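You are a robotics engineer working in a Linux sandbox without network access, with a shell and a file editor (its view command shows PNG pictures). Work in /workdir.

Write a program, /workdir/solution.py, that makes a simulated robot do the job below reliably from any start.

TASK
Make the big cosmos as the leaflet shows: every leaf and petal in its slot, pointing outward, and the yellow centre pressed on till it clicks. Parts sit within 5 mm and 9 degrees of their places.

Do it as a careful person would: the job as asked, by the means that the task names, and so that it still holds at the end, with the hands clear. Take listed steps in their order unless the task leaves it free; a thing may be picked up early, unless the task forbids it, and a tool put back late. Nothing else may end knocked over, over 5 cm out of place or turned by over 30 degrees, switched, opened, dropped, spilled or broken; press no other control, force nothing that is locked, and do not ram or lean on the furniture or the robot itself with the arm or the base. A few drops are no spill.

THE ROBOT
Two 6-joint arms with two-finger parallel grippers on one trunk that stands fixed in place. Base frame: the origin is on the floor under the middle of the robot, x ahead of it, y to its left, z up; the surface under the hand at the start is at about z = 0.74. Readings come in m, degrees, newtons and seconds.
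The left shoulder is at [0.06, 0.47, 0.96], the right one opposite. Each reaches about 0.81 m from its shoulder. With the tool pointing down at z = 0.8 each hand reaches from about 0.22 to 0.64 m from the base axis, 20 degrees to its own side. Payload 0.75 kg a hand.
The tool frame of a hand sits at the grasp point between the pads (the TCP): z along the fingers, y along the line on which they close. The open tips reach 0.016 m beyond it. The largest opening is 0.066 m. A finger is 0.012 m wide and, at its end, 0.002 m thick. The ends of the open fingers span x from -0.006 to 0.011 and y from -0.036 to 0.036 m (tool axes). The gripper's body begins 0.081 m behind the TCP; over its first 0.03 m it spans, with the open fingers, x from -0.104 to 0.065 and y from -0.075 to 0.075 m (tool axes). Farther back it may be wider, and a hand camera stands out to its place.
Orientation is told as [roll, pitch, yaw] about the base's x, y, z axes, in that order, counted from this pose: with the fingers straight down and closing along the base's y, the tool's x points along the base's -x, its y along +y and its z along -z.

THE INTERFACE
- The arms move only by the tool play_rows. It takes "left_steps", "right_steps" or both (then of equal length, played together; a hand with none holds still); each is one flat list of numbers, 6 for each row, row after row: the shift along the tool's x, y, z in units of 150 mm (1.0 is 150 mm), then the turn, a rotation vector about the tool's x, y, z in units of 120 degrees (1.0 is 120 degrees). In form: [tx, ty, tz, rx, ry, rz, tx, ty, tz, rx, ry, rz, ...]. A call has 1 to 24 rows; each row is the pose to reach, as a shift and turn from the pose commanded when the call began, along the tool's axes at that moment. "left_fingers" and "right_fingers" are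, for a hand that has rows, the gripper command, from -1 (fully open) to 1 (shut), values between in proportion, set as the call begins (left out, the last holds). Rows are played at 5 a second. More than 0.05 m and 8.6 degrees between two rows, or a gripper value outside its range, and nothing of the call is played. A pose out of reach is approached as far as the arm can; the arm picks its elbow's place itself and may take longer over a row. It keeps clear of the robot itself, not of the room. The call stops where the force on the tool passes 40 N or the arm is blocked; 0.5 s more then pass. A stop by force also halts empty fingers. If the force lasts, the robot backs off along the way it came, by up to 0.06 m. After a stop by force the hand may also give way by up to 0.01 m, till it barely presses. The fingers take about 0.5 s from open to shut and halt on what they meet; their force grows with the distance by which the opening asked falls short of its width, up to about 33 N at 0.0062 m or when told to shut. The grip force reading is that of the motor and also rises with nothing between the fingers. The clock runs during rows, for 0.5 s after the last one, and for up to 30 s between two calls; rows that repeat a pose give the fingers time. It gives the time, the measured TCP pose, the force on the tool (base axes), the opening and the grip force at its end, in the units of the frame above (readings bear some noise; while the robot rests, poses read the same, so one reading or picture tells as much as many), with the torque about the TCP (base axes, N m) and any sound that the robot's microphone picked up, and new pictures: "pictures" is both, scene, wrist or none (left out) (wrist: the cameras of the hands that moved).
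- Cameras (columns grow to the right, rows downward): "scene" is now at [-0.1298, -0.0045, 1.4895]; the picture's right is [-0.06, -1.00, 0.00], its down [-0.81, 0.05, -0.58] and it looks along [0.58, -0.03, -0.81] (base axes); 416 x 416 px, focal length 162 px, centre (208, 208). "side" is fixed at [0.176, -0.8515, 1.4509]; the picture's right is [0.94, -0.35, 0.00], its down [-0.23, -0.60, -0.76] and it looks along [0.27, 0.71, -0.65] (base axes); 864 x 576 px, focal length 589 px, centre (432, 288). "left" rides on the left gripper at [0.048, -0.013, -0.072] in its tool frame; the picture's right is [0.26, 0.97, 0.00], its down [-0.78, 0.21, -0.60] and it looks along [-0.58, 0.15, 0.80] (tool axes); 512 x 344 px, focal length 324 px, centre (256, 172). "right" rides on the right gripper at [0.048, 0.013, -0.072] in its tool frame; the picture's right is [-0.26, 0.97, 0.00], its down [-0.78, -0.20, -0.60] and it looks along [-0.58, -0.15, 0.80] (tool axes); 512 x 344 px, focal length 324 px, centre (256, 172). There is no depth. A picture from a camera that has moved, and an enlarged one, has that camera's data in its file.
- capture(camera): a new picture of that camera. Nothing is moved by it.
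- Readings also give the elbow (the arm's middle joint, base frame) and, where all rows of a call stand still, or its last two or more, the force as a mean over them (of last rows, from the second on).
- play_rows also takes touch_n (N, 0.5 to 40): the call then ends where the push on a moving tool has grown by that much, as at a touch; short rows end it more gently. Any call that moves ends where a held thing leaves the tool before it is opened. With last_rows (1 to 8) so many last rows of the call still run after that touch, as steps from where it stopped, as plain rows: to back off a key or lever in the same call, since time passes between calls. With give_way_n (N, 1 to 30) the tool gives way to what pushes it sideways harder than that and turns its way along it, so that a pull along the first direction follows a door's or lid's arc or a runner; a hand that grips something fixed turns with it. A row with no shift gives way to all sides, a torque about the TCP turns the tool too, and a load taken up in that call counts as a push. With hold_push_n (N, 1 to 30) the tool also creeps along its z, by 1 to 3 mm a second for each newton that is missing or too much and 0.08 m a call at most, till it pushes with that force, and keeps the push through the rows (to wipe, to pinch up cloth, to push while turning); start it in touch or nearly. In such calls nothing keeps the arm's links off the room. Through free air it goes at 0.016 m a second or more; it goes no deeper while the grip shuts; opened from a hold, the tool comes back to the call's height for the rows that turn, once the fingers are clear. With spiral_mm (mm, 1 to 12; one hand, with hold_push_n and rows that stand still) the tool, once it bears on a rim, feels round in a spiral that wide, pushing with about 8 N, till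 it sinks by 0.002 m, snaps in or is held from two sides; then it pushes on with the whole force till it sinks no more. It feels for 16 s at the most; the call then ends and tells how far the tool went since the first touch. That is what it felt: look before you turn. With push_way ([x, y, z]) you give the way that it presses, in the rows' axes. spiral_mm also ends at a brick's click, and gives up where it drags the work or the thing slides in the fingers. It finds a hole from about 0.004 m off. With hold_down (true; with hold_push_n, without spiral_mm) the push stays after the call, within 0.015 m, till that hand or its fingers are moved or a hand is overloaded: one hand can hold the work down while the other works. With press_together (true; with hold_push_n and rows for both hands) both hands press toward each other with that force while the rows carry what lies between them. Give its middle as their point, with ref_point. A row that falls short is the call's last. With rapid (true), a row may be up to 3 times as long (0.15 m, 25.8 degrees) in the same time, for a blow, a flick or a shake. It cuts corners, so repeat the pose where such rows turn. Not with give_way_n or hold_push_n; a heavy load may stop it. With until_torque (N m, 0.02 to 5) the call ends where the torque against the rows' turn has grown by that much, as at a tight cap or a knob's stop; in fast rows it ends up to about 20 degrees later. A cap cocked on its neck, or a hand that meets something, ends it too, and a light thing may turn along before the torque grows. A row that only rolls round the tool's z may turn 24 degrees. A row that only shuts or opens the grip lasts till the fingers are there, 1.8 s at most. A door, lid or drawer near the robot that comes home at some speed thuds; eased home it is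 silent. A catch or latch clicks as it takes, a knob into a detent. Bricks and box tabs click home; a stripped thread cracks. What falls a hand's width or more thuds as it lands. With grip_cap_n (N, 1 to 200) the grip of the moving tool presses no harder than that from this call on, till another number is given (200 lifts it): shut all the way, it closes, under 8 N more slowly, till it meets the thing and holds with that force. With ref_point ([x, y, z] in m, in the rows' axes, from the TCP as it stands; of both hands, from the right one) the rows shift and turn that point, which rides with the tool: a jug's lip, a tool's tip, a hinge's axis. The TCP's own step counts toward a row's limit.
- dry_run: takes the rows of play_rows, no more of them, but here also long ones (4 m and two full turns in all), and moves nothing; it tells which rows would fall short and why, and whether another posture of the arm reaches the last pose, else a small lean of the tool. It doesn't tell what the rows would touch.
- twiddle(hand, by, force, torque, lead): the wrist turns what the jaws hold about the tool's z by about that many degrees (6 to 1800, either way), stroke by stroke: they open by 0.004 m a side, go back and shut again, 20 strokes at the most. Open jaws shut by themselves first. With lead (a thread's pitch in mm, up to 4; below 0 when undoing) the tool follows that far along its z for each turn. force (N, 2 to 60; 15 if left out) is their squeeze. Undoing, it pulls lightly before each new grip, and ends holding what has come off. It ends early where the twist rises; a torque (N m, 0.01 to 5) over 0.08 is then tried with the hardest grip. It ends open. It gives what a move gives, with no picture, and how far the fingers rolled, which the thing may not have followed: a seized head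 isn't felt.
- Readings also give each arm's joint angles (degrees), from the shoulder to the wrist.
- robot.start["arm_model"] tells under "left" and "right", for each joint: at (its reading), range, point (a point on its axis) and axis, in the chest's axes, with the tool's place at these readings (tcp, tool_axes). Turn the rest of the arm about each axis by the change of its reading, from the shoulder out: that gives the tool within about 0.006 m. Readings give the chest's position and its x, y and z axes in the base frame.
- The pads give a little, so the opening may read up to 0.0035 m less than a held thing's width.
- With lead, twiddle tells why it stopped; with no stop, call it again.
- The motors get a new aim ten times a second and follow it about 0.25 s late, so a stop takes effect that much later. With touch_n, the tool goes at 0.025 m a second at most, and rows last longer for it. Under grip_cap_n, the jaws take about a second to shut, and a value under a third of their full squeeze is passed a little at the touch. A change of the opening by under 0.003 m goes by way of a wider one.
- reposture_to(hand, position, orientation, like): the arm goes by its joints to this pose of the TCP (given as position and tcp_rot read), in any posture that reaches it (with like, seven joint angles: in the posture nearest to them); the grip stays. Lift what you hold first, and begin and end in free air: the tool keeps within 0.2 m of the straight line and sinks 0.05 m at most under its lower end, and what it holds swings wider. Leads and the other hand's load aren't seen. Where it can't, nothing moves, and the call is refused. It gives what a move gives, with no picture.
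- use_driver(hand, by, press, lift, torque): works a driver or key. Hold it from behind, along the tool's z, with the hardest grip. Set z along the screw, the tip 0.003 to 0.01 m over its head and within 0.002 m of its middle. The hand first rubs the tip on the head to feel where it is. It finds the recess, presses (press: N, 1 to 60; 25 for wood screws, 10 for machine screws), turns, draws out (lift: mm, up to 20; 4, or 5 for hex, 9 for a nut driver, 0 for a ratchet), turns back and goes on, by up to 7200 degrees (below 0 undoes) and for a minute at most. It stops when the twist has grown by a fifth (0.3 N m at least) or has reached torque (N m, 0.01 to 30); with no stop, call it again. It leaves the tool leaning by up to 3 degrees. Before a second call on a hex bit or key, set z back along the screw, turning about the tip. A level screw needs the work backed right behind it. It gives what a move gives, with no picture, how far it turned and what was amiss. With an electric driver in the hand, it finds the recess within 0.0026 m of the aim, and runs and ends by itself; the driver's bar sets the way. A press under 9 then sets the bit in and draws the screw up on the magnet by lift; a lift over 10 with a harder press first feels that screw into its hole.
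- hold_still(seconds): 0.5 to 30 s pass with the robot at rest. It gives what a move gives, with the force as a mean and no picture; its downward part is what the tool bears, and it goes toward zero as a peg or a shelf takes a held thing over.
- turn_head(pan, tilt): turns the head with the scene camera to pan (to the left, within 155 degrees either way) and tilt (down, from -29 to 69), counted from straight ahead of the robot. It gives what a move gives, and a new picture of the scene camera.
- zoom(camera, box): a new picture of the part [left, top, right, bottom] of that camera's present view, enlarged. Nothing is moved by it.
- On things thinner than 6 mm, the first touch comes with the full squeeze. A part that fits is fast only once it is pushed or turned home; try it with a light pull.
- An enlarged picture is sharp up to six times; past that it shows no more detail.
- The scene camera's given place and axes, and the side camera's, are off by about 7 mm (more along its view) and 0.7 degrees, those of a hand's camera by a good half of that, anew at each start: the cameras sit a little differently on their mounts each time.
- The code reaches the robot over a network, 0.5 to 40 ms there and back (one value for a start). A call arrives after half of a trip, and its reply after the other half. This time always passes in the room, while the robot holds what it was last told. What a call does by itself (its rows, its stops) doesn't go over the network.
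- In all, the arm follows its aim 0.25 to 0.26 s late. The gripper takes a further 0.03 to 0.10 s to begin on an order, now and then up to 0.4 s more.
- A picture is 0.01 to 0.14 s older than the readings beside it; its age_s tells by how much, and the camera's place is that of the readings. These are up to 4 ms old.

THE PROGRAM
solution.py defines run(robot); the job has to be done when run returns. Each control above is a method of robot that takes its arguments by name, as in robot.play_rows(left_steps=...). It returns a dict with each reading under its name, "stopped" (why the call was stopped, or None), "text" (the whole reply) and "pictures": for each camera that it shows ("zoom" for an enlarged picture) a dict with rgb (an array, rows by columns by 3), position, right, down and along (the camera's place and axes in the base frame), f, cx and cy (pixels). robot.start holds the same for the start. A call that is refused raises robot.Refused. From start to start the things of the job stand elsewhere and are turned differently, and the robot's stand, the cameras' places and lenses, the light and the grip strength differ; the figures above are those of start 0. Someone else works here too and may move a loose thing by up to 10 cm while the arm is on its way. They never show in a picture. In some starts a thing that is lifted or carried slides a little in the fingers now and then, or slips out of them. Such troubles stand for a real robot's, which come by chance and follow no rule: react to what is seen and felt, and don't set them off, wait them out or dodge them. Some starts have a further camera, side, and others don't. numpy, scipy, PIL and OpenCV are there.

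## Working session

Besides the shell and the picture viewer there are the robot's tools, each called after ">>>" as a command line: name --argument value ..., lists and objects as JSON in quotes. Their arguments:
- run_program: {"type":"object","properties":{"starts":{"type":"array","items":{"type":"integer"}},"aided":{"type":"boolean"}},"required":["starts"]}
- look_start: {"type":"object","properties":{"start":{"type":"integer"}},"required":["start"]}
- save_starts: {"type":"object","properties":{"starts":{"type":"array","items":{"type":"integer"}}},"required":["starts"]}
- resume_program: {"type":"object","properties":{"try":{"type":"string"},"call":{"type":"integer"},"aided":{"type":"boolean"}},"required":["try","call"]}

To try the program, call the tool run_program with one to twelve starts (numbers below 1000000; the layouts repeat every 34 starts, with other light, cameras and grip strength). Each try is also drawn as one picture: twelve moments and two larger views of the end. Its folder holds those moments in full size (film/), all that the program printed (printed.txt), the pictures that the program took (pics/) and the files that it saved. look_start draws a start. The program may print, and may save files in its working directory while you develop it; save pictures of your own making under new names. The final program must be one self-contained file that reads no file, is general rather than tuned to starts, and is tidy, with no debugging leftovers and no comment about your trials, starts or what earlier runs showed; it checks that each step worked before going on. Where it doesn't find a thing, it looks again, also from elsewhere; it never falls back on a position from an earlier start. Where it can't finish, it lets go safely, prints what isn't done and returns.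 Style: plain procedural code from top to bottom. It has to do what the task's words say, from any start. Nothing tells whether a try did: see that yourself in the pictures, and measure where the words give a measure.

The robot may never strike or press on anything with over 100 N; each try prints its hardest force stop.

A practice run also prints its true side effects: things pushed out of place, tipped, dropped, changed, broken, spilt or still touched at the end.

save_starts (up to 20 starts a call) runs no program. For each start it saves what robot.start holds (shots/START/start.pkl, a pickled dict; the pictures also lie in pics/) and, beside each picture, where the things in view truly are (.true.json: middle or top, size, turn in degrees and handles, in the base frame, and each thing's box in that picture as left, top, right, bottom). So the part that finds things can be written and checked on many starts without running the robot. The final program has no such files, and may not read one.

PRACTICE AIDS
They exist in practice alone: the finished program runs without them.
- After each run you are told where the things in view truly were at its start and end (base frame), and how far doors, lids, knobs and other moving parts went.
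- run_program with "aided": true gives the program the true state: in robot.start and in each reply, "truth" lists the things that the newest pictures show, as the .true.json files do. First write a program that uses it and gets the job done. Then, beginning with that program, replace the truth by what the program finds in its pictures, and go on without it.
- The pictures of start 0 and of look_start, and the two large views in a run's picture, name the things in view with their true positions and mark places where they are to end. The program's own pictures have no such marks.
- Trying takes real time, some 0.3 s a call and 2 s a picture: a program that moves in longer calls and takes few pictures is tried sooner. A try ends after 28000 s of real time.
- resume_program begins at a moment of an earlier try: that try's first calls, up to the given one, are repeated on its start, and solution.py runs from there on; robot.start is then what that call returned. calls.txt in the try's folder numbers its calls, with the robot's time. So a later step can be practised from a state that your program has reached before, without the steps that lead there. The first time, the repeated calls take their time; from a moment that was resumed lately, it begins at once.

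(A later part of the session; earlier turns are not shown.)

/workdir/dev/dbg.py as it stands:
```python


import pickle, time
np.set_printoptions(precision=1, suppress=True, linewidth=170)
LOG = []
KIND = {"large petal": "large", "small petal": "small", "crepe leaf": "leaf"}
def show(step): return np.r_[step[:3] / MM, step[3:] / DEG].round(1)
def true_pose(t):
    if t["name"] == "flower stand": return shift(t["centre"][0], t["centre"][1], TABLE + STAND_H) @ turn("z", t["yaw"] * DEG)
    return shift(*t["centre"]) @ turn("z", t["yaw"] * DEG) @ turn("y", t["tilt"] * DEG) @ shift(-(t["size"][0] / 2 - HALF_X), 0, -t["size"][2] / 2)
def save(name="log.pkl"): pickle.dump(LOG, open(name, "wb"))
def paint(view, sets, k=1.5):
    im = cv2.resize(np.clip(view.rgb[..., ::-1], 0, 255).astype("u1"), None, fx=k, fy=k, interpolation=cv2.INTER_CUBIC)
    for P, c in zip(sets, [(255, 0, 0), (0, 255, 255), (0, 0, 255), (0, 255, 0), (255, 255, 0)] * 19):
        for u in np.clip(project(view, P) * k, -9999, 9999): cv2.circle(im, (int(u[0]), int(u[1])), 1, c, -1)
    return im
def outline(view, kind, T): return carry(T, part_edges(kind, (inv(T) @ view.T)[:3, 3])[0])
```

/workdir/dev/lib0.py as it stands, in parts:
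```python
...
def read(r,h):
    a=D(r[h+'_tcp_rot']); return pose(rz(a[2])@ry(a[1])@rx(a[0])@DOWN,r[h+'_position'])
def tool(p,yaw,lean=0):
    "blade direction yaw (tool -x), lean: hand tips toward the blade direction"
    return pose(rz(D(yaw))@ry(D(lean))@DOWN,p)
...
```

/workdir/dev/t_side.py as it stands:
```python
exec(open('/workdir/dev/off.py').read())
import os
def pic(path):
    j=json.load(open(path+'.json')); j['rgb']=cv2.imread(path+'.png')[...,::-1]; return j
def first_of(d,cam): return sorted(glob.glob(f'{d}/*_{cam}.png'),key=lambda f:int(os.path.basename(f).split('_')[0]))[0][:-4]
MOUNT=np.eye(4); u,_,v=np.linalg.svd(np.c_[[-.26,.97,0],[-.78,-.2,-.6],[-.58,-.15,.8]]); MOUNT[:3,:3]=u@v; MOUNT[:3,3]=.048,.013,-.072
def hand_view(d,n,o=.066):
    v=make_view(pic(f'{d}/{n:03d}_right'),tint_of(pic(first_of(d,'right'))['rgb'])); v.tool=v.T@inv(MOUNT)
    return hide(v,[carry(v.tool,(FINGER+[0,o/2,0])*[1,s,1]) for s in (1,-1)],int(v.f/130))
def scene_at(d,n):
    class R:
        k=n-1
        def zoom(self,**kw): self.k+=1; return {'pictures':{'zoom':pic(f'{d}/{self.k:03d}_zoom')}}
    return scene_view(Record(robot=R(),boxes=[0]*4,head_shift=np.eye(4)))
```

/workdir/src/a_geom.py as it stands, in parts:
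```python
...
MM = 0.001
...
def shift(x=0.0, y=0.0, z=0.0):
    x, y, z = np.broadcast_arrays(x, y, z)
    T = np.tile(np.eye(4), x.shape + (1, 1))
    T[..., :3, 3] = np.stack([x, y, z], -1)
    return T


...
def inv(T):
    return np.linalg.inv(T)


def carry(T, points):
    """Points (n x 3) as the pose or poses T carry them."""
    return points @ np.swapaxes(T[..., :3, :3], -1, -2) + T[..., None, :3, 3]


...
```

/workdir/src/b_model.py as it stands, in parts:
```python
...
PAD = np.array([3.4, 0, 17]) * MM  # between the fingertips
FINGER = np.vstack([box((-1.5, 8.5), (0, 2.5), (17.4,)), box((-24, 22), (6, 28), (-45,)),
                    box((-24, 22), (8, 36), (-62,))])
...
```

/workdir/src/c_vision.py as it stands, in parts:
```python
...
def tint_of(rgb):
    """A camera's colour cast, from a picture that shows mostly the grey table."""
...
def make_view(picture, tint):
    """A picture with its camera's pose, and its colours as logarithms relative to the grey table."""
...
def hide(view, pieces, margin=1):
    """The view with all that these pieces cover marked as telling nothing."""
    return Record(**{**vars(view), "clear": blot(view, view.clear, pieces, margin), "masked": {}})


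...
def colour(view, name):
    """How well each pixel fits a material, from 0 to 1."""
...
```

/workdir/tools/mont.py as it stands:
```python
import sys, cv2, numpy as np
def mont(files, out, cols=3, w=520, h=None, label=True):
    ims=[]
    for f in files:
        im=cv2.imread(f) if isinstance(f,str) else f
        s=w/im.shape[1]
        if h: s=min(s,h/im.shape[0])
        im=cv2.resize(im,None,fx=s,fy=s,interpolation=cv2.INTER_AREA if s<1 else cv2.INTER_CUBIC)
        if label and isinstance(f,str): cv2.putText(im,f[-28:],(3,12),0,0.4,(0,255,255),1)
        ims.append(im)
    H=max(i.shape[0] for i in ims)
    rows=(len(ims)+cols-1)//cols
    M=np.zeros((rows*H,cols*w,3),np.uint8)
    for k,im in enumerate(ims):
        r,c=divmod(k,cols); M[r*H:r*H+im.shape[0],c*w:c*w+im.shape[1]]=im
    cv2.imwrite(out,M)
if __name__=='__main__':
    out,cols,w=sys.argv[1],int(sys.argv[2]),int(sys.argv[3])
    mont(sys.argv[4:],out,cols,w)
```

```bash
cd /workdir; D=runs/047_start3093; cat $D/printed.txt | head -60; wc -l $D/calls.txt; grep -n "" $D/calls.txt | sed -n 1,3p | cut -c1-300; ls $D/pics | tail -5; ls keep/p3093 | wc -l; cat dev/off.py | head -40
```

```text
the small part was lost from sight
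the centre part has left the hand
the left arm was stopped: stopped in row 7 (left hand): the force on the tool passed its limit at 40 N (the readings are from after the stop); the commanded pose is now the measured one
the left arm was stopped: stopped in row 10 (left hand): the arm was blocked; the commanded pose is now the measured one
the left arm was stopped: stopped in row 1 (left hand): the held thing left the tool; the commanded pose is now the measured one
the left arm was stopped: stopped in row 20 (left hand): the force on the tool passed its limit at 47 N (the readings are from after the stop); the commanded pose is now the measured one
the stand is not where it was seen
the stand is not where it was seen
the stand is not where it was seen
the stand is not where it was seen
the small part is not where it was seen
a small part is nowhere to be seen
the stand is not where it was seen
the left arm was stopped: stopped in row 9 (left hand): the held thing left the tool; the commanded pose is now the measured one
not done: 1 of 5 small parts are not in place
not done: 1 of 1 centre parts are not in place
1145 runs/047_start3093/calls.txt
1:1 4.5 s play_rows
2:2 9.1 s play_rows
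3:3 10.2 s turn_head
996_zoom.png
997_zoom.json
997_zoom.png
998_zoom.json
998_zoom.png
764
import glob,sys,json
sys.path.insert(0,'/workdir/tools')
from mont import mont
for f in sorted(glob.glob('/workdir/src/*.py'))+['/workdir/dev/dbg.py']: exec(compile(open(f).read(),f,'exec'))
def load(path): return pickle.load(open(path,'rb'))
MOS=(0,1,2,5,6,7,9,11,13,15,16,18)
def mosaic(s):
    p=load(f'/workdir/runs/013_start{s}/log.pkl')[0]['picture']
    class R:
        k=0
        def zoom(self,**kw): self.k+=1; return {'pictures':{'zoom':{**p,'rgb':p['rgb'][:,416*self.k-416:416*self.k]}}}
    return scene_view(Record(robot=R(),boxes=[0]*4,head_shift=np.eye(4)))
def truth(s):
    t=json.load(open(f'/workdir/shots/{s}/pics/000_scene.true.json')); return t['things'] if isinstance(t,dict) else t
def fake_job():
    arms=[Record(name=n,side=s,shoulder=np.array([.06,.47*s,.96]),kind=None,offset=np.zeros(3)) for n,s in (('left',1),('right',-1))]
    return Record(arms=arms,filled={k:np.zeros(len(v),bool) for k,v in SLOTS.items()},stand=None,parts=[],hints=[],lost={},failed=[],backdrop=np.nan,cells=None,tumbled=False,goal=None)
def map_image(job,k=2):
    H=piled(job.fixed,[carry(job.stand,BASE)]+stand_pieces(job.stand,job.filled)+[q for p in job.parts for q in pieces_at(p.kind,p.pose)])
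    im=cv2.applyColorMap(np.clip(((H-TABLE)/.16)**.6*255,0,255).astype('u1'),cv2.COLORMAP_TURBO); im[job.cells==VOID]=0
    return cv2.resize(im[::-1,::-1],None,fx=k,fy=k,interpolation=cv2.INTER_NEAREST)[25*k:-25*k,50*k:-50*k].copy()
def log_of(run): return pickle.load(open(sorted(glob.glob(f'/workdir/runs/{run}*/log.pkl'))[0],'rb'))
def rebuilt(L,i,opening=None):
    e=L[i]; rgb=cv2.imdecode(e['jpg'],1)[...,::-1]
    tint=e.get('tint') if e['tool'] is not None else tint_of(rgb[:,624:1248])
    if tint is None:
        mount=inv(e['tool'])@e['T']; same=[h['tint'] for h in L if 'tint' in h and h['tool'] is not None and norm((inv(h['tool'])@h['T']-mount)[:3,3])<1e-4]
        tint=same[0] if same else tint_of(rgb)
    T=e['T']; v=make_view(dict(rgb=rgb,right=T[:3,0],down=T[:3,1],along=T[:3,2],position=T[:3,3],f=e['f'],cx=e['centre'][0],cy=e['centre'][1]),tint)
    v.rgb=rgb.astype('f4'); v.tool=e['tool']
    if v.tool is None: return v
    o=opening or e.get('opening',.066)
    return hide(v,[carry(v.tool,(FINGER+[0,o/2,0])*[1,s,1]) for s in (1,-1)],int(v.f/130))
def pose_from(e,kind,k=0):
    rim=RIMS[kind]; P=segments([(a,b,3) for half in (rim,rim*[1,-1,1]) for a,b in zip(half,half[1:])])[0]
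    u=e['px'][k].astype('f8')[-len(P):]; K=np.array([[e['f'],0,e['centre'][0]],[0,e['f'],e['centre'][1]],[0,0,1.]])
    ok,r,t=cv2.solvePnP(P,u,K,None,flags=cv2.SOLVEPNP_SQPNP); r,t=cv2.solvePnPRefineLM(P,u,K,None,r,t)
    T=np.eye(4); T[:3,:3]=cv2.Rodrigues(r)[0]; T[:3,3]=t[:,0]; return e['T']@T
def job_at(run,i):
    job=Record(**pickle.loads(log_of(run)[i]['job'])); job.arms=fake_job().arms; job.failed=[]; job.fixed=heights_of(job.cells); return job
```

```bash
cd /workdir; D=runs/047_start3093; awk '{print $1, $2, $4}' $D/calls.txt | sed -n 815,915p | tr '\n' ';'; echo; ls $D/pics | grep png | sort -n | sed -n '/^8[0-9][0-9]/p;/^90/p' | tr '\n' ' '; D=runs/047_start3092; cat $D/printed.txt; wc -l $D/calls.txt;  awk '{print $1, $4}' $D/calls.txt | grep -A3 zoom | tail -60 | tr '\n' ';'
```

```text
815 1037.8 play_rows;816 1043.6 play_rows;817 1045.3 play_rows;818 1050.7 play_rows;819 1056.0 play_rows;820 1056.0 capture;821 1059.8 play_rows;822 1059.8 capture;823 1060.6 play_rows;824 1060.6 capture;825 1061.9 play_rows;826 1061.9 capture;827 1062.8 play_rows;828 1063.5 play_rows;829 1064.2 play_rows;830 1064.9 play_rows;831 1065.6 play_rows;832 1067.3 play_rows;833 1068.6 play_rows;834 1068.6 capture;835 1071.8 play_rows;836 1071.8 capture;837 1073.1 play_rows;838 1073.1 capture;839 1074.5 play_rows;840 1074.5 capture;841 1075.8 play_rows;842 1076.5 play_rows;843 1077.2 play_rows;844 1078.2 play_rows;845 1079.1 play_rows;846 1080.3 play_rows;847 1081.4 play_rows;848 1082.9 play_rows;849 1084.7 play_rows;850 1086.2 play_rows;851 1087.3 play_rows;852 1087.3 capture;853 1088.4 play_rows;854 1090.1 play_rows;855 1091.0 play_rows;856 1093.5 play_rows;857 1094.4 play_rows;858 1095.1 play_rows;859 1096.2 play_rows;860 1097.1 play_rows;861 1102.5 play_rows;862 1103.4 play_rows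;863 1103.4 zoom;864 1103.4 zoom;865 1103.4 zoom;866 1103.5 zoom;867 1104.2 zoom;868 1104.2 zoom;869 1104.3 zoom;870 1104.3 zoom;871 1109.1 play_rows;872 1109.1 capture;873 1111.2 play_rows;874 1111.2 capture;875 1115.7 play_rows;876 1116.7 play_rows;877 1120.4 play_rows;878 1120.4 zoom;879 1120.4 zoom;880 1120.4 zoom;881 1120.4 zoom;882 1121.0 zoom;883 1121.0 zoom;884 1121.0 zoom;885 1121.0 zoom;886 1126.9 play_rows;887 1129.0 play_rows;888 1129.1 capture;889 1134.8 play_rows;890 1140.2 play_rows;891 1143.7 play_rows;892 1143.7 capture;893 1149.7 play_rows;894 1154.9 play_rows;895 1154.9 capture;896 1160.8 play_rows;897 1165.6 play_rows;898 1165.6 capture;899 1171.4 play_rows;900 1176.3 play_rows;901 1176.3 capture;902 1182.3 play_rows;903 1184.0 play_rows;904 1184.0 capture;905 1187.9 play_rows;906 1187.9 capture;907 1192.3 play_rows;908 1192.3 capture;909 1195.4 play_rows;910 1195.4 capture;911 1200.6 play_rows;912 1200.6 capture;913 1206.5 play_rows;914 1208.6 play_rows;915 1208.6 capture;
807_left.png 809_left.png 811_left.png 819_left.png 821_left.png 825_left.png 826_zoom.png 837_left.png 842_left.png 845_zoom.png 846_zoom.png 847_zoom.png 848_zoom.png 852_right.png 854_right.png 856_right.png 862_right.png 864_right.png 875_left.png 877_left.png 879_left.png 881_left.png 890_left.png 892_left.png 894_left.png 896_left.png 908_left.png something is in the left hand's way
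something is in the left hand's way
a centre part lies beyond reach
a centre part lies beyond reach
a centre part lies beyond reach
a centre part lies beyond reach
a centre part lies beyond reach
a centre part lies beyond reach
a centre part lies beyond reach
a centre part lies beyond reach
not done: 1 of 1 centre parts are not in place
999 runs/047_start3092/calls.txt
932 zoom;933 zoom;934 zoom;935 zoom;936 play_rows;937 play_rows;938 capture;--;942 zoom;943 zoom;944 zoom;945 zoom;946 zoom;947 zoom;948 zoom;949 zoom;950 play_rows;951 play_rows;952 capture;--;956 zoom;957 zoom;958 zoom;959 zoom;960 zoom;961 zoom;962 zoom;963 zoom;964 play_rows;965 play_rows;966 capture;--;969 zoom;970 zoom;971 zoom;972 zoom;973 zoom;974 zoom;975 zoom;976 zoom;977 play_rows;978 play_rows;979 capture;--;982 zoom;983 zoom;984 zoom;985 zoom;986 zoom;987 zoom;988 zoom;989 zoom;990 play_rows;991 play_rows;992 capture;--;996 zoom;997 zoom;998 zoom;999 zoom;
```

```bash
cd /workdir; cat > tools/pmap.py <<'E'
import sys,glob,os
D=sys.argv[1]; lo,hi=int(sys.argv[2]),int(sys.argv[3])
calls=[l.split() for l in open(D+'/calls.txt')]
pc=[(int(c[0]),float(c[1]),c[3]) for c in calls if c[3] in('zoom','capture','turn_head')]
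pics=sorted([os.path.basename(f)[:-4] for f in glob.glob(D+'/pics/*.png')],key=lambda f:int(f.split('_')[0]))
print(len(pc),len(pics),pics[:6],pics[-3:],pc[-3:])
for p,c in list(zip(pics[::-1],pc[::-1]))[::-1]:
    if lo<=int(p.split('_')[0])<=hi: print(p,c)
E
python tools/pmap.py runs/047_start3093 835 930; python tools/pmap.py runs/047_start3092 0 0; awk '{print $1,$2,$4}' runs/047_start3092/calls.txt | grep zoom | awk '{if($1==p+1)n++; else n=0; if(n==3)print $1-3,$2; p=$1}' | tr '\n' ';'
```

```text
378 382 ['000_scene', '000_left', '000_right', '000_side', '004_scene', '005_zoom'] ['1206_zoom', '1207_zoom', '1208_zoom'] [(1143, 1618.2, 'zoom'), (1144, 1618.2, 'zoom'), (1145, 1618.2, 'zoom')]
837_left (783, 994.8, 'capture')
842_left (788, 998.9, 'capture')
845_zoom (791, 1005.4, 'zoom')
846_zoom (792, 1005.5, 'zoom')
847_zoom (793, 1005.5, 'zoom')
848_zoom (794, 1005.5, 'zoom')
852_right (797, 1014.3, 'capture')
854_right (799, 1018.5, 'capture')
856_right (801, 1019.8, 'capture')
862_right (807, 1024.5, 'capture')
864_right (809, 1030.0, 'capture')
875_left (820, 1056.0, 'capture')
877_left (822, 1059.8, 'capture')
879_left (824, 1060.6, 'capture')
881_left (826, 1061.9, 'capture')
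890_left (834, 1068.6, 'capture')
892_left (836, 1071.8, 'capture')
894_left (838, 1073.1, 'capture')
896_left (840, 1074.5, 'capture')
908_left (852, 1087.3, 'capture')
919_zoom (863, 1103.4, 'zoom')
920_zoom (864, 1103.4, 'zoom')
921_zoom (865, 1103.4, 'zoom')
922_zoom (866, 1103.5, 'zoom')
923_zoom (867, 1104.2, 'zoom')
924_zoom (868, 1104.2, 'zoom')
925_zoom (869, 1104.3, 'zoom')
926_zoom (870, 1104.3, 'zoom')
928_left (872, 1109.1, 'capture')
930_left (874, 1111.2, 'capture')
337 341 ['000_scene', '000_left', '000_right', '000_side', '004_scene', '005_zoom'] ['1054_zoom', '1055_zoom', '1056_zoom'] [(997, 1207.1, 'zoom'), (998, 1207.1, 'zoom'), (999, 1207.2, 'zoom')]
4 9.4;24 37.8;164 220.9;186 253.7;497 604.7;518 630.9;529 641.9;548 666.3;561 681.8;601 722.9;802 986.5;887 1094.0;900 1107.6;914 1122.4;928 1136.8;942 1151.3;956 1165.7;969 1179.1;982 1192.7;996 1207.2;
```

```bash
cd /workdir; cat > tmp/t1.py <<'E'
exec(open('/workdir/dev/t_side.py').read())
ML=np.eye(4); u,_,v=np.linalg.svd(np.c_[[.26,.97,0],[-.78,.21,-.6],[-.58,.15,.8]]); ML[:3,:3]=u@v; ML[:3,3]=.048,-.013,-.072
d='keep/p3093'; ims=[]
for n in (875,877,879,881,890,892,894,896,908):
    p=pic(f'{d}/{n}_left'); v=make_view(p,0); T=v.T@inv(ML)
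    print(n,((T@shift(*PAD))[:3,3]/MM).round(),'z',T[:3,2].round(2),'y',T[:3,1].round(2),'lean',round(np.degrees(np.arccos(-T[2,2]))))
    ims.append(p['rgb'][...,::-1])
cv2.imwrite('tmp/a.png',np.vstack([np.hstack(ims[k:k+3]) for k in (0,3,6)]))
E
python tmp/t1.py
```

```text
875 [318.   9. 852.] z [ 0.1 -0.1 -1. ] y [-0.5 -0.9  0.1] lean 8
877 [312.  -2. 782.] z [-0.1 -0.  -1. ] y [-0.5 -0.9  0.1] lean 4
879 [309.  -8. 785.] z [-0.1 -0.  -1. ] y [-0.5 -0.9  0.1] lean 6
881 [308.  -8. 770.] z [-0.1 -0.  -1. ] y [-0.5 -0.9  0.1] lean 6
890 [310.  -6. 797.] z [-0.1 -0.  -1. ] y [-0.5 -0.9  0.1] lean 6
892 [465. 111. 957.] z [-0.1 -0.1 -1. ] y [-0.2 -1.   0.1] lean 10
894 [449. 116. 920.] z [-0.2 -0.1 -1. ] y [-0.2 -1.   0.1] lean 10
896 [464. 192. 922.] z [-0.1 -0.1 -1. ] y [-0.2 -1.   0.1] lean 10
908 [447. 113. 916.] z [-0.2 -0.1 -1. ] y [-0.2 -1.   0.1] lean 12
```

View /workdir/tmp/a.png

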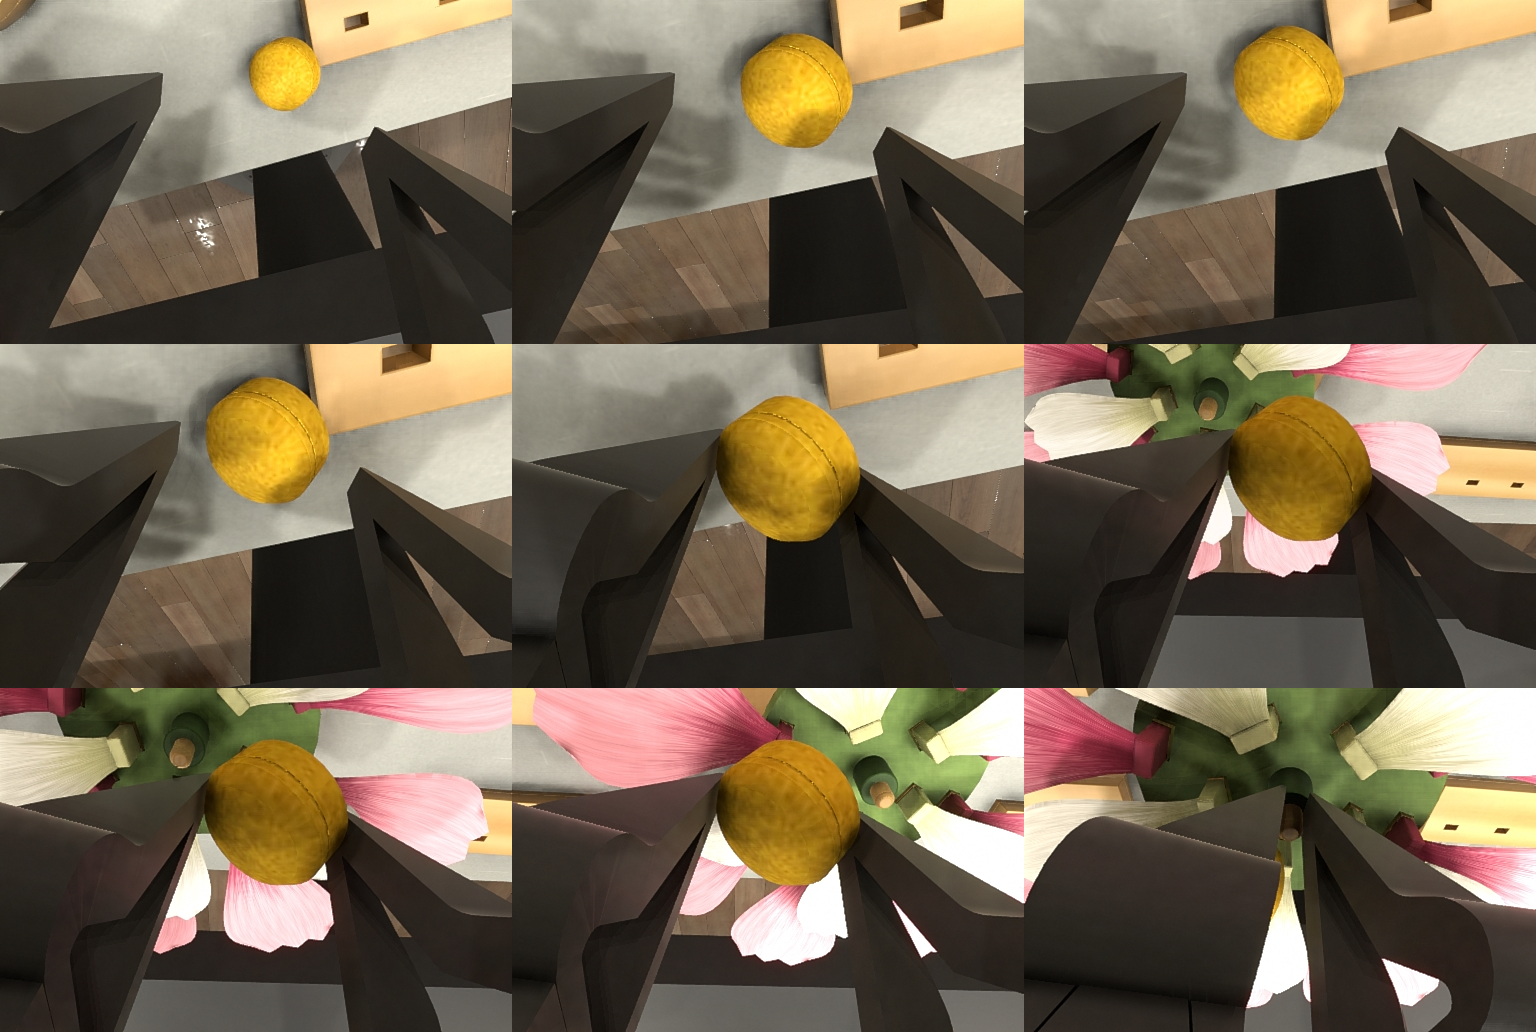

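```bash
cd /workdir; cat > tmp/t2.py <<'E'
exec(open('/workdir/dev/t_side.py').read())
ML=np.eye(4); u,_,v=np.linalg.svd(np.c_[[.26,.97,0],[-.78,.21,-.6],[-.58,.15,.8]]); ML[:3,:3]=u@v; ML[:3,3]=.048,-.013,-.072
ims=[]
for D in sorted(glob.glob('runs/047_*')):
    fs=sorted([f for f in glob.glob(D+'/pics/*.png') if f.endswith(('left.png','right.png'))],key=lambda f:int(os.path.basename(f).split('_')[0]))
    if not fs: print(D,'none'); continue
    f=fs[-1] if '3093' not in D else 'keep/p3093/896_left.png'
    p=pic(f[:-4]); v=make_view(p,0); T=v.T@inv(ML if 'left' in f else MOUNT)
    print(f,((T@shift(*PAD))[:3,3]/MM).round(),'z',(T[:3,2]*100).round(),'y',(T[:3,1]*100).round(),'lean',round(np.degrees(np.arccos(-T[2,2]))))
    im=p['rgb'][...,::-1].copy(); cv2.putText(im,D[-4:],(5,25),0,.8,(0,0,255),2); ims.append(im)
while len(ims)%3: ims.append(0*ims[0])
cv2.imwrite('tmp/a.png',np.vstack([np.hstack(ims[k:k+3]) for k in range(0,len(ims),3)]))
E
python tmp/t2.py
```

```text
runs/047_start3061/pics/817_right.png [371.  70. 914.] z [ 11.  40. -91.] y [ 97. -24.   1.] lean 25
runs/047_start3064/pics/953_right.png [340. -20. 911.] z [   3.    0. -100.] y [ 97. -23.   3.] lean 2
runs/047_start3069/pics/1001_right.png [367.  84. 925.] z [ 37.  26. -89.] y [ 58. -81.  -0.] lean 27
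runs/047_start3073/pics/910_right.png [374. -65. 914.] z [   5.   -2. -100.] y [ 99. -11.   5.] lean 3
runs/047_start3075/pics/1281_right.png [ 611. -459.  918.] z [ 20.  15. -97.] y [ 54. -84.  -2.] lean 14
runs/047_start3076/pics/969_right.png [501. -35. 912.] z [ 17.  33. -93.] y [ 84. -55.  -3.] lean 22
runs/047_start3081/pics/1051_right.png [474. -48. 920.] z [ 40.  -2. -92.] y [ -10. -100.   -2.] lean 23
runs/047_start3085/pics/1124_right.png [372. -42. 917.] z [   7.   -4. -100.] y [ 97. -22.   8.] lean 5
runs/047_start3088/pics/746_right.png [ 487. -125.  921.] z [ 11.  17. -98.] y [ 84. -54.  -0.] lean 11
runs/047_start3091/pics/1196_right.png [421. -15. 919.] z [  8.  23. -97.] y [ 93. -36.  -1.] lean 14
runs/047_start3092/pics/1049_right.png [529. -82. 856.] z [ 30.  17. -94.] y [-51.  86.  -1.] lean 20
keep/p3093/896_left.png [464. 192. 922.] z [-15.  -9. -98.] y [-18. -98.  11.] lean 10
```

View /workdir/tmp/a.png

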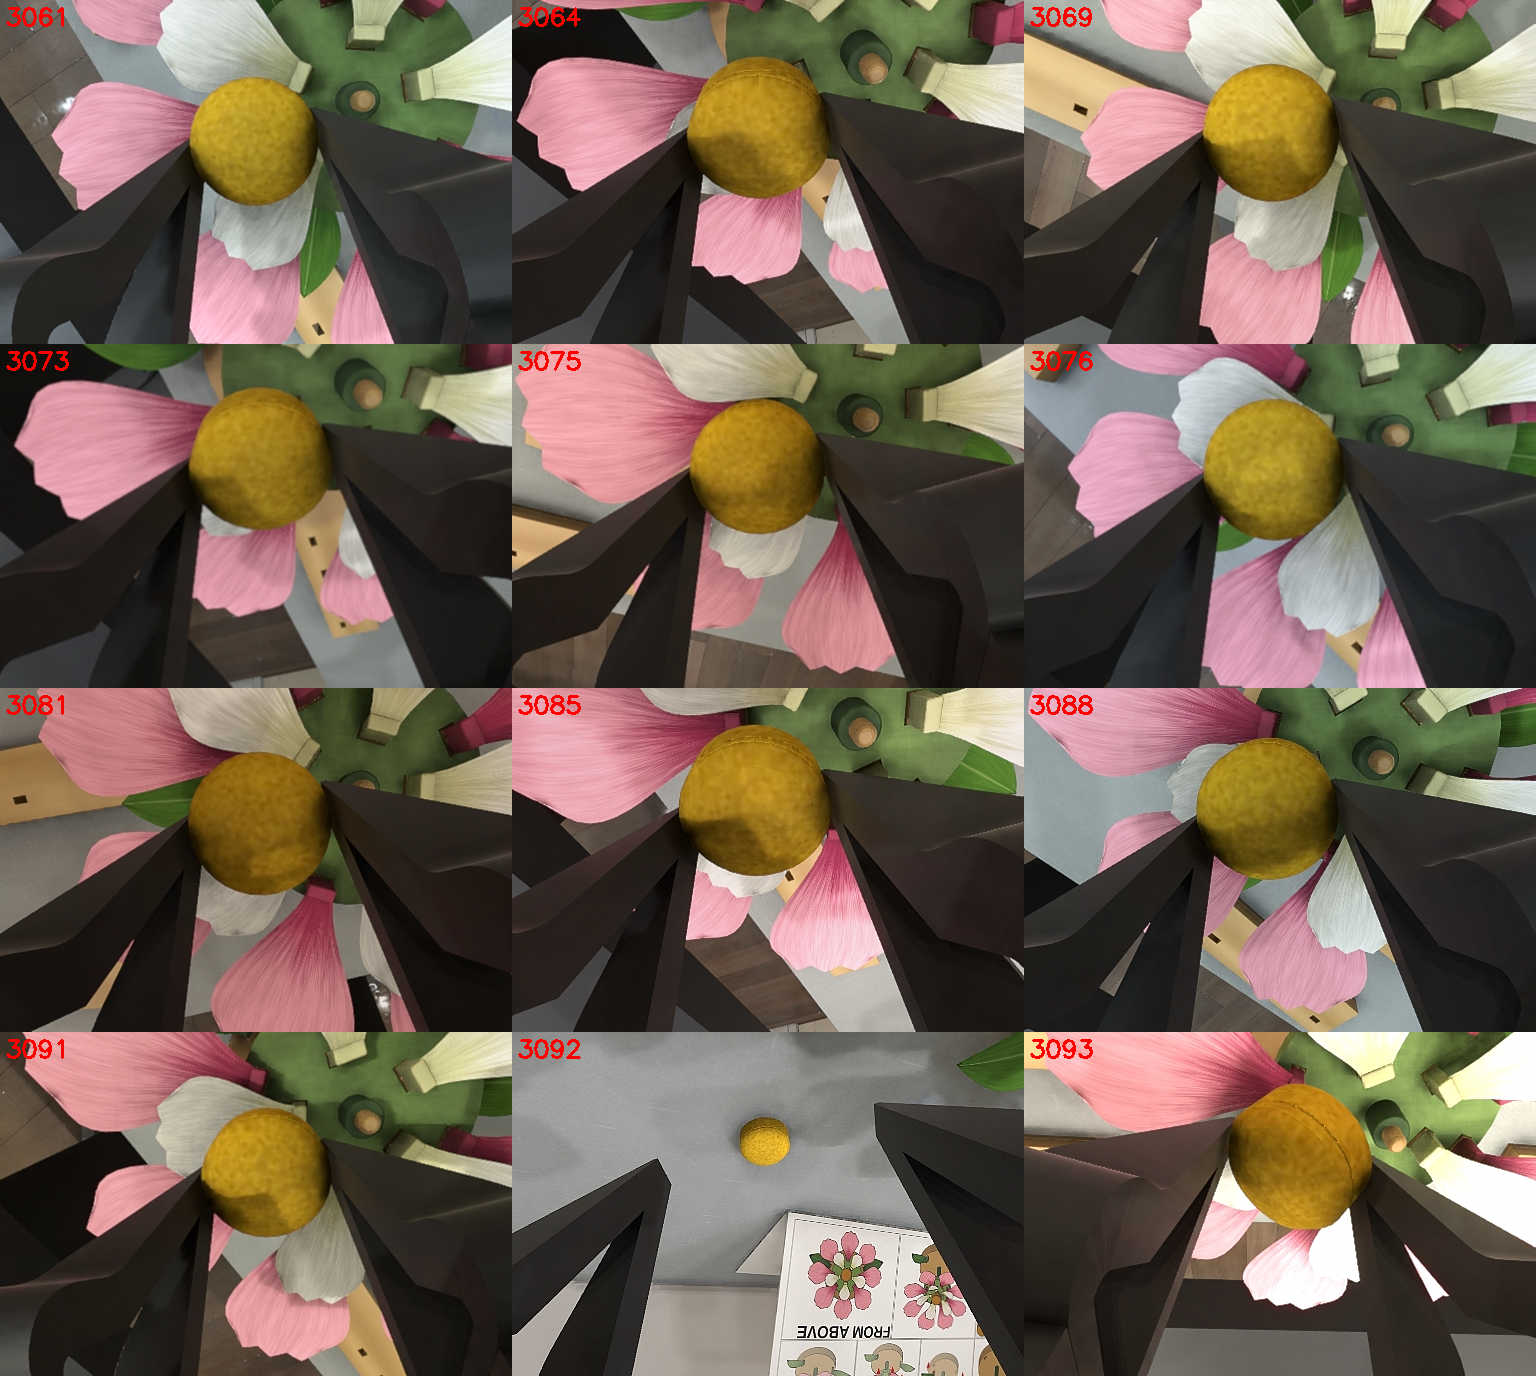

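```bash
cd /workdir; sed -n '/^def fit_edges/,/^def find_stand/p' src/c_vision.py | head -260
```

```text
def fit_edges(views, edges, T, spread, reaches):
    """Move the pose T till its edges(eye) lie on edges of the pictures.

    spread tells how far it may move along and about its own axes, reaches how far (mm) each round looks.
    Gives the pose and the share of the edge points in sight that were met.
    """
    prior, met = T, 0.0
    for reach in reaches:
        matches = []
        for view in views:
            points, tangents = edges((inv(T) @ view.T)[:3, 3])
            seen = in_sight(view, carry(T, points))
            if seen.any():
                points, tangents = points[seen], tangents[seen] @ T[:3, :3].T
                pixels = np.clip(reach * MM * view.f / np.median(norm(carry(T, points) - view.T[:3, 3])), 1.5, 60)
                matches.append((view, points, *find_edges(view, carry(T, points), tangents, pixels), pixels / 3))
        if not matches:
            return T, 0.0
        for _ in range(3):
            tries = T @ nudged(np.eye(4), np.vstack([np.zeros(6), 1e-5 * np.eye(6)]))
            miss = np.hstack([((project(view, carry(tries, points)) - target) * normal).sum(-1) / noise + 1e3 * ~found
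                              for view, points, target, normal, found, noise in matches])
            slope = (miss[1:] - miss[0]) / 1e-5
            weight = (miss[0] < 500) / (1 + miss[0] ** 2) ** 1.5
            pull = np.diag(1 / spread ** 2)
            step = np.linalg.solve((slope * weight) @ slope.T + pull,
                                   pull @ gap(np.eye(4), inv(T) @ prior) - (slope * weight) @ miss[0])
            T = T @ nudged(np.eye(4), step)
        met = float((abs(miss[0]) < 1.5).sum() / max(miss.shape[1], 25))
    return T, met


# ---------------------------------------------------------------- finding the parts

STALK = {"large": "large", "small": "pale", "leaf": "stem"}
ON_COLLAR, ON_TAB = box((0,), (-3, 3), (19, 23, 27)), box((0,), (-3, 3), (4, 8, 12))
BESIDE_STALK = box((0,), (-10, 10), (8, 16, 24)), box((-8, 8), (0,), (8, 15, 22))


def part_score(view, kind, poses):
    """How well the picture fits a part at each of these poses (about 1 at best).

    A blade that is seen edge-on or in the shade shows little colour; then the stalk and the outline count.
    """
    def at(name, points):
        return share(view, name, poses, points)

    blade = at(kind, INSIDE[kind]) - 0.8 * at(kind, AROUND[kind])
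    if kind == "centre":
        return blade - at("small", rings((22, 10), count=24))
    collar, tab = at(STALK[kind], ON_COLLAR), at("wood", ON_TAB)
    stalk = collar - np.minimum(*(at(STALK[kind], points) for points in BESIDE_STALK))
    outline = at("edge", OUTLINES[kind][0][1::3])
    return np.maximum(0.75 * blade + 0.25 * stalk + 0.1 * tab, stalk * tab * (0.2 + 0.55 * outline + 0.2 * blade))


def candidates(view, kind, showing, anchor, pitch, near, within, fits):
    """Resting poses of a part that have its point anchor where the picture is showing something, and that fit."""
    pixels = np.argwhere((showing * view.clear)[::2, ::2] > 0.6)[:, ::-1] * 2 + 0.5
    spins, found = turn("z", np.arange(0, 360, 360 if kind == "centre" else 15) * DEG), []
    for rest in resting_poses(kind):
        x, y, z = carry(rest, anchor[None])[0]
        places = np.unique(np.round(cast(view, pixels, z)[:, :2] / pitch), axis=0) * pitch
        keep = (places[:, 0] > 0.2) & (places[:, 0] < 0.8) & (abs(places[:, 1]) < 0.72)
        places = places[keep if near is None else norm(places - near[:2]) < within]
        poses = (shift(places[:, :1], places[:, 1:]) @ spins @ shift(-x, -y) @ rest).reshape(-1, 4, 4)
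        poses = poses[fits(poses)]
        found.append(poses[part_score(view, kind, poses) > 0.25])
    return np.concatenate(found)


def on_ground(kind, poses, level=TABLE):
    """The poses raised or lowered till the part touches that level."""
    return shift(0, 0, level - carry(poses, BODY[kind])[..., 2].min(-1)) @ poses


def resting_poses(kind):
    """How a part rests: upright in a rack, lying on the table or a rack, or as it may after a fall."""
    if kind == "centre":
        return shift(0, 0, TABLE + np.array([0, RACK_H]))
    tilts = np.array([4 * DEG, *(LYING[kind] + np.array([0, -13, 12, 0]) * DEG)])
    poses = shift(0, 0, TABLE + np.array([6, 2, 2, 21, 22]) * MM) @ turn("y", tilts)
    keel, side, back = np.array(FALLEN[kind]) * DEG
    fallen = turn("x", [keel, -keel, side, -side, 0]) @ turn("y", [*tilts[[1, 1]], -np.pi / 2, -np.pi / 2, back])
    return np.concatenate([poses, on_ground(kind, fallen)])


def find_parts(view, kind, most, near=None, within=np.inf):
    """The poses that fit a part of this kind best, with their scores. What one explains is wiped for the next."""
    def score(T):
        return part_score(view, kind, T @ inv(middle)) - 0.03 * (T[:, 2, 2] < 0.3) - 0.03 * abs(T[:, 2, 1])

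    own = {name: colour(view, name) for name in (kind, STALK.get(kind, kind))}
    view = Record(**{**vars(view), "colours": {**view.colours, **own}, "masked": {}})
    middle, found = shift(*MIDDLE[kind]), []
    poses = candidates(view, kind, own[kind], MIDDLE[kind], 0.008, near, within,
                       lambda T: share(view, kind, T, INSIDE[kind][::3]) > 0.3)
    if kind != "centre":
        by_wood = own[STALK[kind]] * cv2.dilate(colour(view, "wood"), np.ones((7, 7)))
        more = candidates(view, kind, by_wood, (TAB + 2 * MM) * UP, 0.004, near, within + 0.04,
                          lambda T: share(view, STALK[kind], T, ON_COLLAR) * share(view, "wood", T, ON_TAB) > 0.5)
        poses = np.concatenate([poses, more])
    poses = poses @ middle
    scores, places = score(poses), cast(view, project(view, poses[:, :3, 3]), TABLE + RACK_H)
    while len(found) < most and scores.max(initial=0) > 0.3:
        distance = norm(places - places[scores.argmax()])
        starts, left, rough, fine = poses[distance < 0.025], scores[distance < 0.025], [], []
        while len(rough) < 12 and left.max() > max(0.25, scores.max() - 0.3):
            first = starts[left.argmax()]
            rough.append(polish(score, first, spread_of((3, 3, 1), 0 if kind == "centre" else (3, 3, 7))))
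            left[norm((starts - first)[:, :3, :2].reshape(-1, 6)) < 0.4] = -1
        for T, fit in sorted(rough, key=lambda t: -t[1])[:6]:
            T, met = fit_part([view], kind, T @ inv(middle), spread_of(2, 3), (2.5, 1.5, 0.8))
            fine.append((T, 0.7 * fit + 0.3 * met))
        found.append(max(fine, key=lambda t: t[1]))
        view.colours |= {name: blot(view, colour(view, name), pieces_at(kind, found[-1][0]), 2) for name in own}
        view.masked = {}
        around = (distance < 0.09) & (scores > 0.25)
        scores[around] = np.minimum(scores[around], score(poses[around]))
        scores[distance < 0.01] = -1
    return sorted(found, key=lambda t: -t[1])


def reversed_in_depth(kind, T, eye):
    """The pose in which a part looks much as it does at T, but with near and far exchanged."""
    middle = middle_of(kind, T)
    ray = (middle - eye) / norm(middle - eye)
    return (np.eye(4) - 2 * np.outer(np.r_[ray, 0], np.r_[ray, -ray @ middle])) @ T @ np.diag([1, -1, 1, 1])


def fit_any_way_up(view, kind, T):
    """The pose T, or one that looks alike but fits plainly better: a part that has fallen may lean on anything."""
    def rated(pose, met):
        height = carry(pose, BODY[kind])[:, 2].min() - TABLE
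        return pose, met + 0.5 * part_score(view, kind, pose[None])[0] - 5 * max(abs(height - 0.012) - 0.022, 0)

    if kind == "centre":
        return T
    eye, pivot = view.T[:3, 3], shift(*MIDDLE[kind])
    T, met = fit_part([view], kind, T, spread_of(1, 2), (1.5, 0.8, 0.8))
    fits = [rated(T, met + 0.06)]
    for start in (T, reversed_in_depth(kind, T, eye)) * 5 * (met < 0.85):
        step = np.r_[(middle_of(kind, T) - eye) * RANDOM.normal(0, 0.07), RANDOM.normal(0, 7 * DEG, 3)]
        start = polish(lambda poses: part_score(view, kind, poses @ inv(pivot)), nudged(start @ pivot, step),
                       spread_of(3, 5), 6, 120)[0]
        fits.append(rated(*fit_part([view], kind, start @ inv(pivot), spread_of(8, 8), (3, 2.5, 1.5, 1.2, 0.8, 0.8))))
    return max(fits, key=lambda fit: fit[1])[0]


def fit_part(views, kind, T, spread, reaches=(3, 2, 1.2, 0.8, 0.6), with_tab=True):
    def edges(eye):
        points, tangents = part_edges(kind, eye + pivot[:3, 3], with_tab)
        return points - pivot[:3, 3], tangents

    pivot = np.eye(4) if kind == "centre" else HEAD
    T, met = fit_edges(views, edges, T @ pivot, spread * (np.repeat([1, 0.3], 3) if kind == "centre" else 1), reaches)
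    return T @ inv(pivot), met


# ---------------------------------------------------------------- finding the stand

def empty_slots(filled, kinds=("leaf", "large", "small")):
    return np.concatenate([SLOTS[kind][~filled[kind]] for kind in kinds])


def stand_edges(filled, eye):
    """The edges of the stand and of the parts in it that show from the place eye."""
    toward, all_round = np.arctan2(eye[1], eye[0]), np.arange(0, 360, 6) * DEG
    sides = toward + np.arccos(min(BOSS_R / norm(eye[:2]), 1)) * np.array([1, -1])
    outlines = [slot_edges(empty_slots(filled)), arc(DISC_R, 0, all_round), silhouette(BOSS, eye), silhouette(PEG, eye),
                arc(BASE_R, BASE_TOP, all_round[norm(eye[:2]) * np.cos(all_round - toward) < BASE_R]),
                arc(BOSS_R, BASE_TOP, toward + np.arange(-60, 61, 20) * DEG),
                segments([(foot, foot + [0, 0, 0.053], 12) for foot in arc(BOSS_R, BASE_TOP + 2 * MM, sides)[0]])]
    for kind in RIMS:
        for seat in SEATS[kind][filled[kind]] @ SLUMP:
            points, tangents = part_edges(kind, (inv(seat) @ np.r_[eye, 1])[:3], with_tab=False)
            keep = (points[:, 0] < HALF_X + MM) | (np.arange(len(points)) % 6 == 0)
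            outlines.append((carry(seat, points[keep]), tangents[keep] @ seat[:3, :3].T))
    points, tangents = (np.vstack(part) for part in zip(*outlines))
    through = points + (eye - points) * (points[:, 2:] + DISC_H / 2) / (points[:, 2:] - eye[2])
    under_disc = (points[:, 2] < -MM) & (norm(through[:, :2]) < DISC_R + 12 * MM)
    seen = ~under_disc & unhidden(points, [BOSS, PEG, *seated_pieces(np.eye(4), filled)], eye)
    return points[seen], tangents[seen]


def fit_stand(views, T, filled, spread, reaches):
    return fit_edges(views, lambda eye: stand_edges(filled, eye), T, spread, reaches)


def disc_score(view, poses):
    return (share(view, "disc", poses, rings((35, 0), (51, 0), (51, -14), count=24))
            - share(view, "disc", poses, rings((63, -7), count=24)))


def stand_score(view, poses, filled):
    """How well the picture fits the disc, its empty slots and the petals in the others."""
    def at(slots, points):
        return carry(slots, points).reshape(-1, 3)

    score = disc_score(view, poses)
    for kind in RIMS:
        empty, seats = SLOTS[kind][~filled[kind]], SEATS[kind][filled[kind]]
        if len(empty):
            score += 0.1 * len(empty) * (share(view, "light", poses, at(empty, box((0,), (-9, 9), (0,))))
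                                         - share(view, "light", poses, at(empty, box((0,), (-4, 0, 4), (0,)))))
        if len(seats):
            score += 0.12 * len(seats) * (share(view, kind, poses, at(seats, INSIDE[kind][::3]))
                                          - share(view, kind, poses, at(seats, AROUND[kind][::3])))
    return score


def track_stand(view, T, filled, mm):
    """The stand's pose and score, looking only near the pose T."""
    return polish(lambda poses: stand_score(view, poses, filled), T, spread_of(mm, (1.5, 1.5, 2.5)), 8, 250)


def find_stand(view, filled):
```

```bash
cd /workdir; cat >> dev/t_side.py <<'E'
ML=np.eye(4); u,_,v=np.linalg.svd(np.c_[[.26,.97,0],[-.78,.21,-.6],[-.58,.15,.8]]); ML[:3,:3]=u@v; ML[:3,3]=.048,-.013,-.072
def any_view(f,o=.066,base=None):
    cam='left' if 'left' in os.path.basename(f) else 'right'
    v=make_view(pic(f[:-4]),tint_of(pic(first_of(base or os.path.dirname(f),cam))['rgb'])); v.tool=v.T@inv(ML if cam=='left' else MOUNT)
    return hide(v,[carry(v.tool,(FINGER+[0,o/2,0])*[1,s,1]) for s in (1,-1)],int(v.f/130)+4)
E
mkdir -p keep/centres; for D in runs/047_*; do n=${D: -4}; mkdir -p keep/centres/$n; cp $D/pics/000_{left,right}.{png,json} keep/centres/$n/; for f in $(ls $D/pics | grep -E '(left|right).png' | sort -n | tail -9); do cp $D/pics/${f%.png}.{png,json} keep/centres/$n/; done; done
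cat > tmp/t3.py <<'E'
exec(open('/workdir/dev/t_side.py').read())
d='keep/p3093'; ims=[]
for n in ('852_right','854_right','856_right','862_right','864_right','875_left','877_left','881_left','890_left'):
    v=any_view(f'{d}/{n}.png'); y=colour(v,'centre')>.5; lab,k=ndimage.label(y); 
    c=np.array(ndimage.center_of_mass(lab==np.bincount(lab[lab>0]).argmax()))[::-1]
    print(n,((v.tool@shift(*PAD))[:3,3]/MM).round(),(v.tool[:3,2]*100).round(),(v.tool[:3,1]*100).round())
    M=np.array([[2,0,256-2*c[0]],[0,2,172-2*c[1]]]); ims.append(cv2.warpAffine(cv2.imread(f'{d}/{n}.png'),M,(512,344),flags=cv2.INTER_CUBIC))
cv2.imwrite('tmp/a.png',np.vstack([np.hstack(ims[k:k+3]) for k in (0,3,6)]))
E
python tmp/t3.py
```

```text
852_right [432. -34. 840.] [ -1.  43. -90.] [100.  -5.  -4.]
854_right [430. -48. 777.] [ -0.  44. -90.] [100.  -5.  -3.]
856_right [428. -38. 760.] [ -1.  45. -89.] [100.  -4.  -3.]
862_right [430. -31. 785.] [ -1.  45. -89.] [100.  -5.  -4.]
864_right [310. -12. 783.] [ -1.  43. -90.] [100.  -5.  -3.]
875_left [318.   9. 852.] [  8. -11. -99.] [-48. -87.   5.]
877_left [312.  -2. 782.] [  -7.   -3. -100.] [-48. -88.   6.]
881_left [308.  -8. 770.] [-10.  -3. -99.] [-48. -88.   7.]
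890_left [310.  -6. 797.] [-10.  -1. -99.] [-47. -88.   6.]
```

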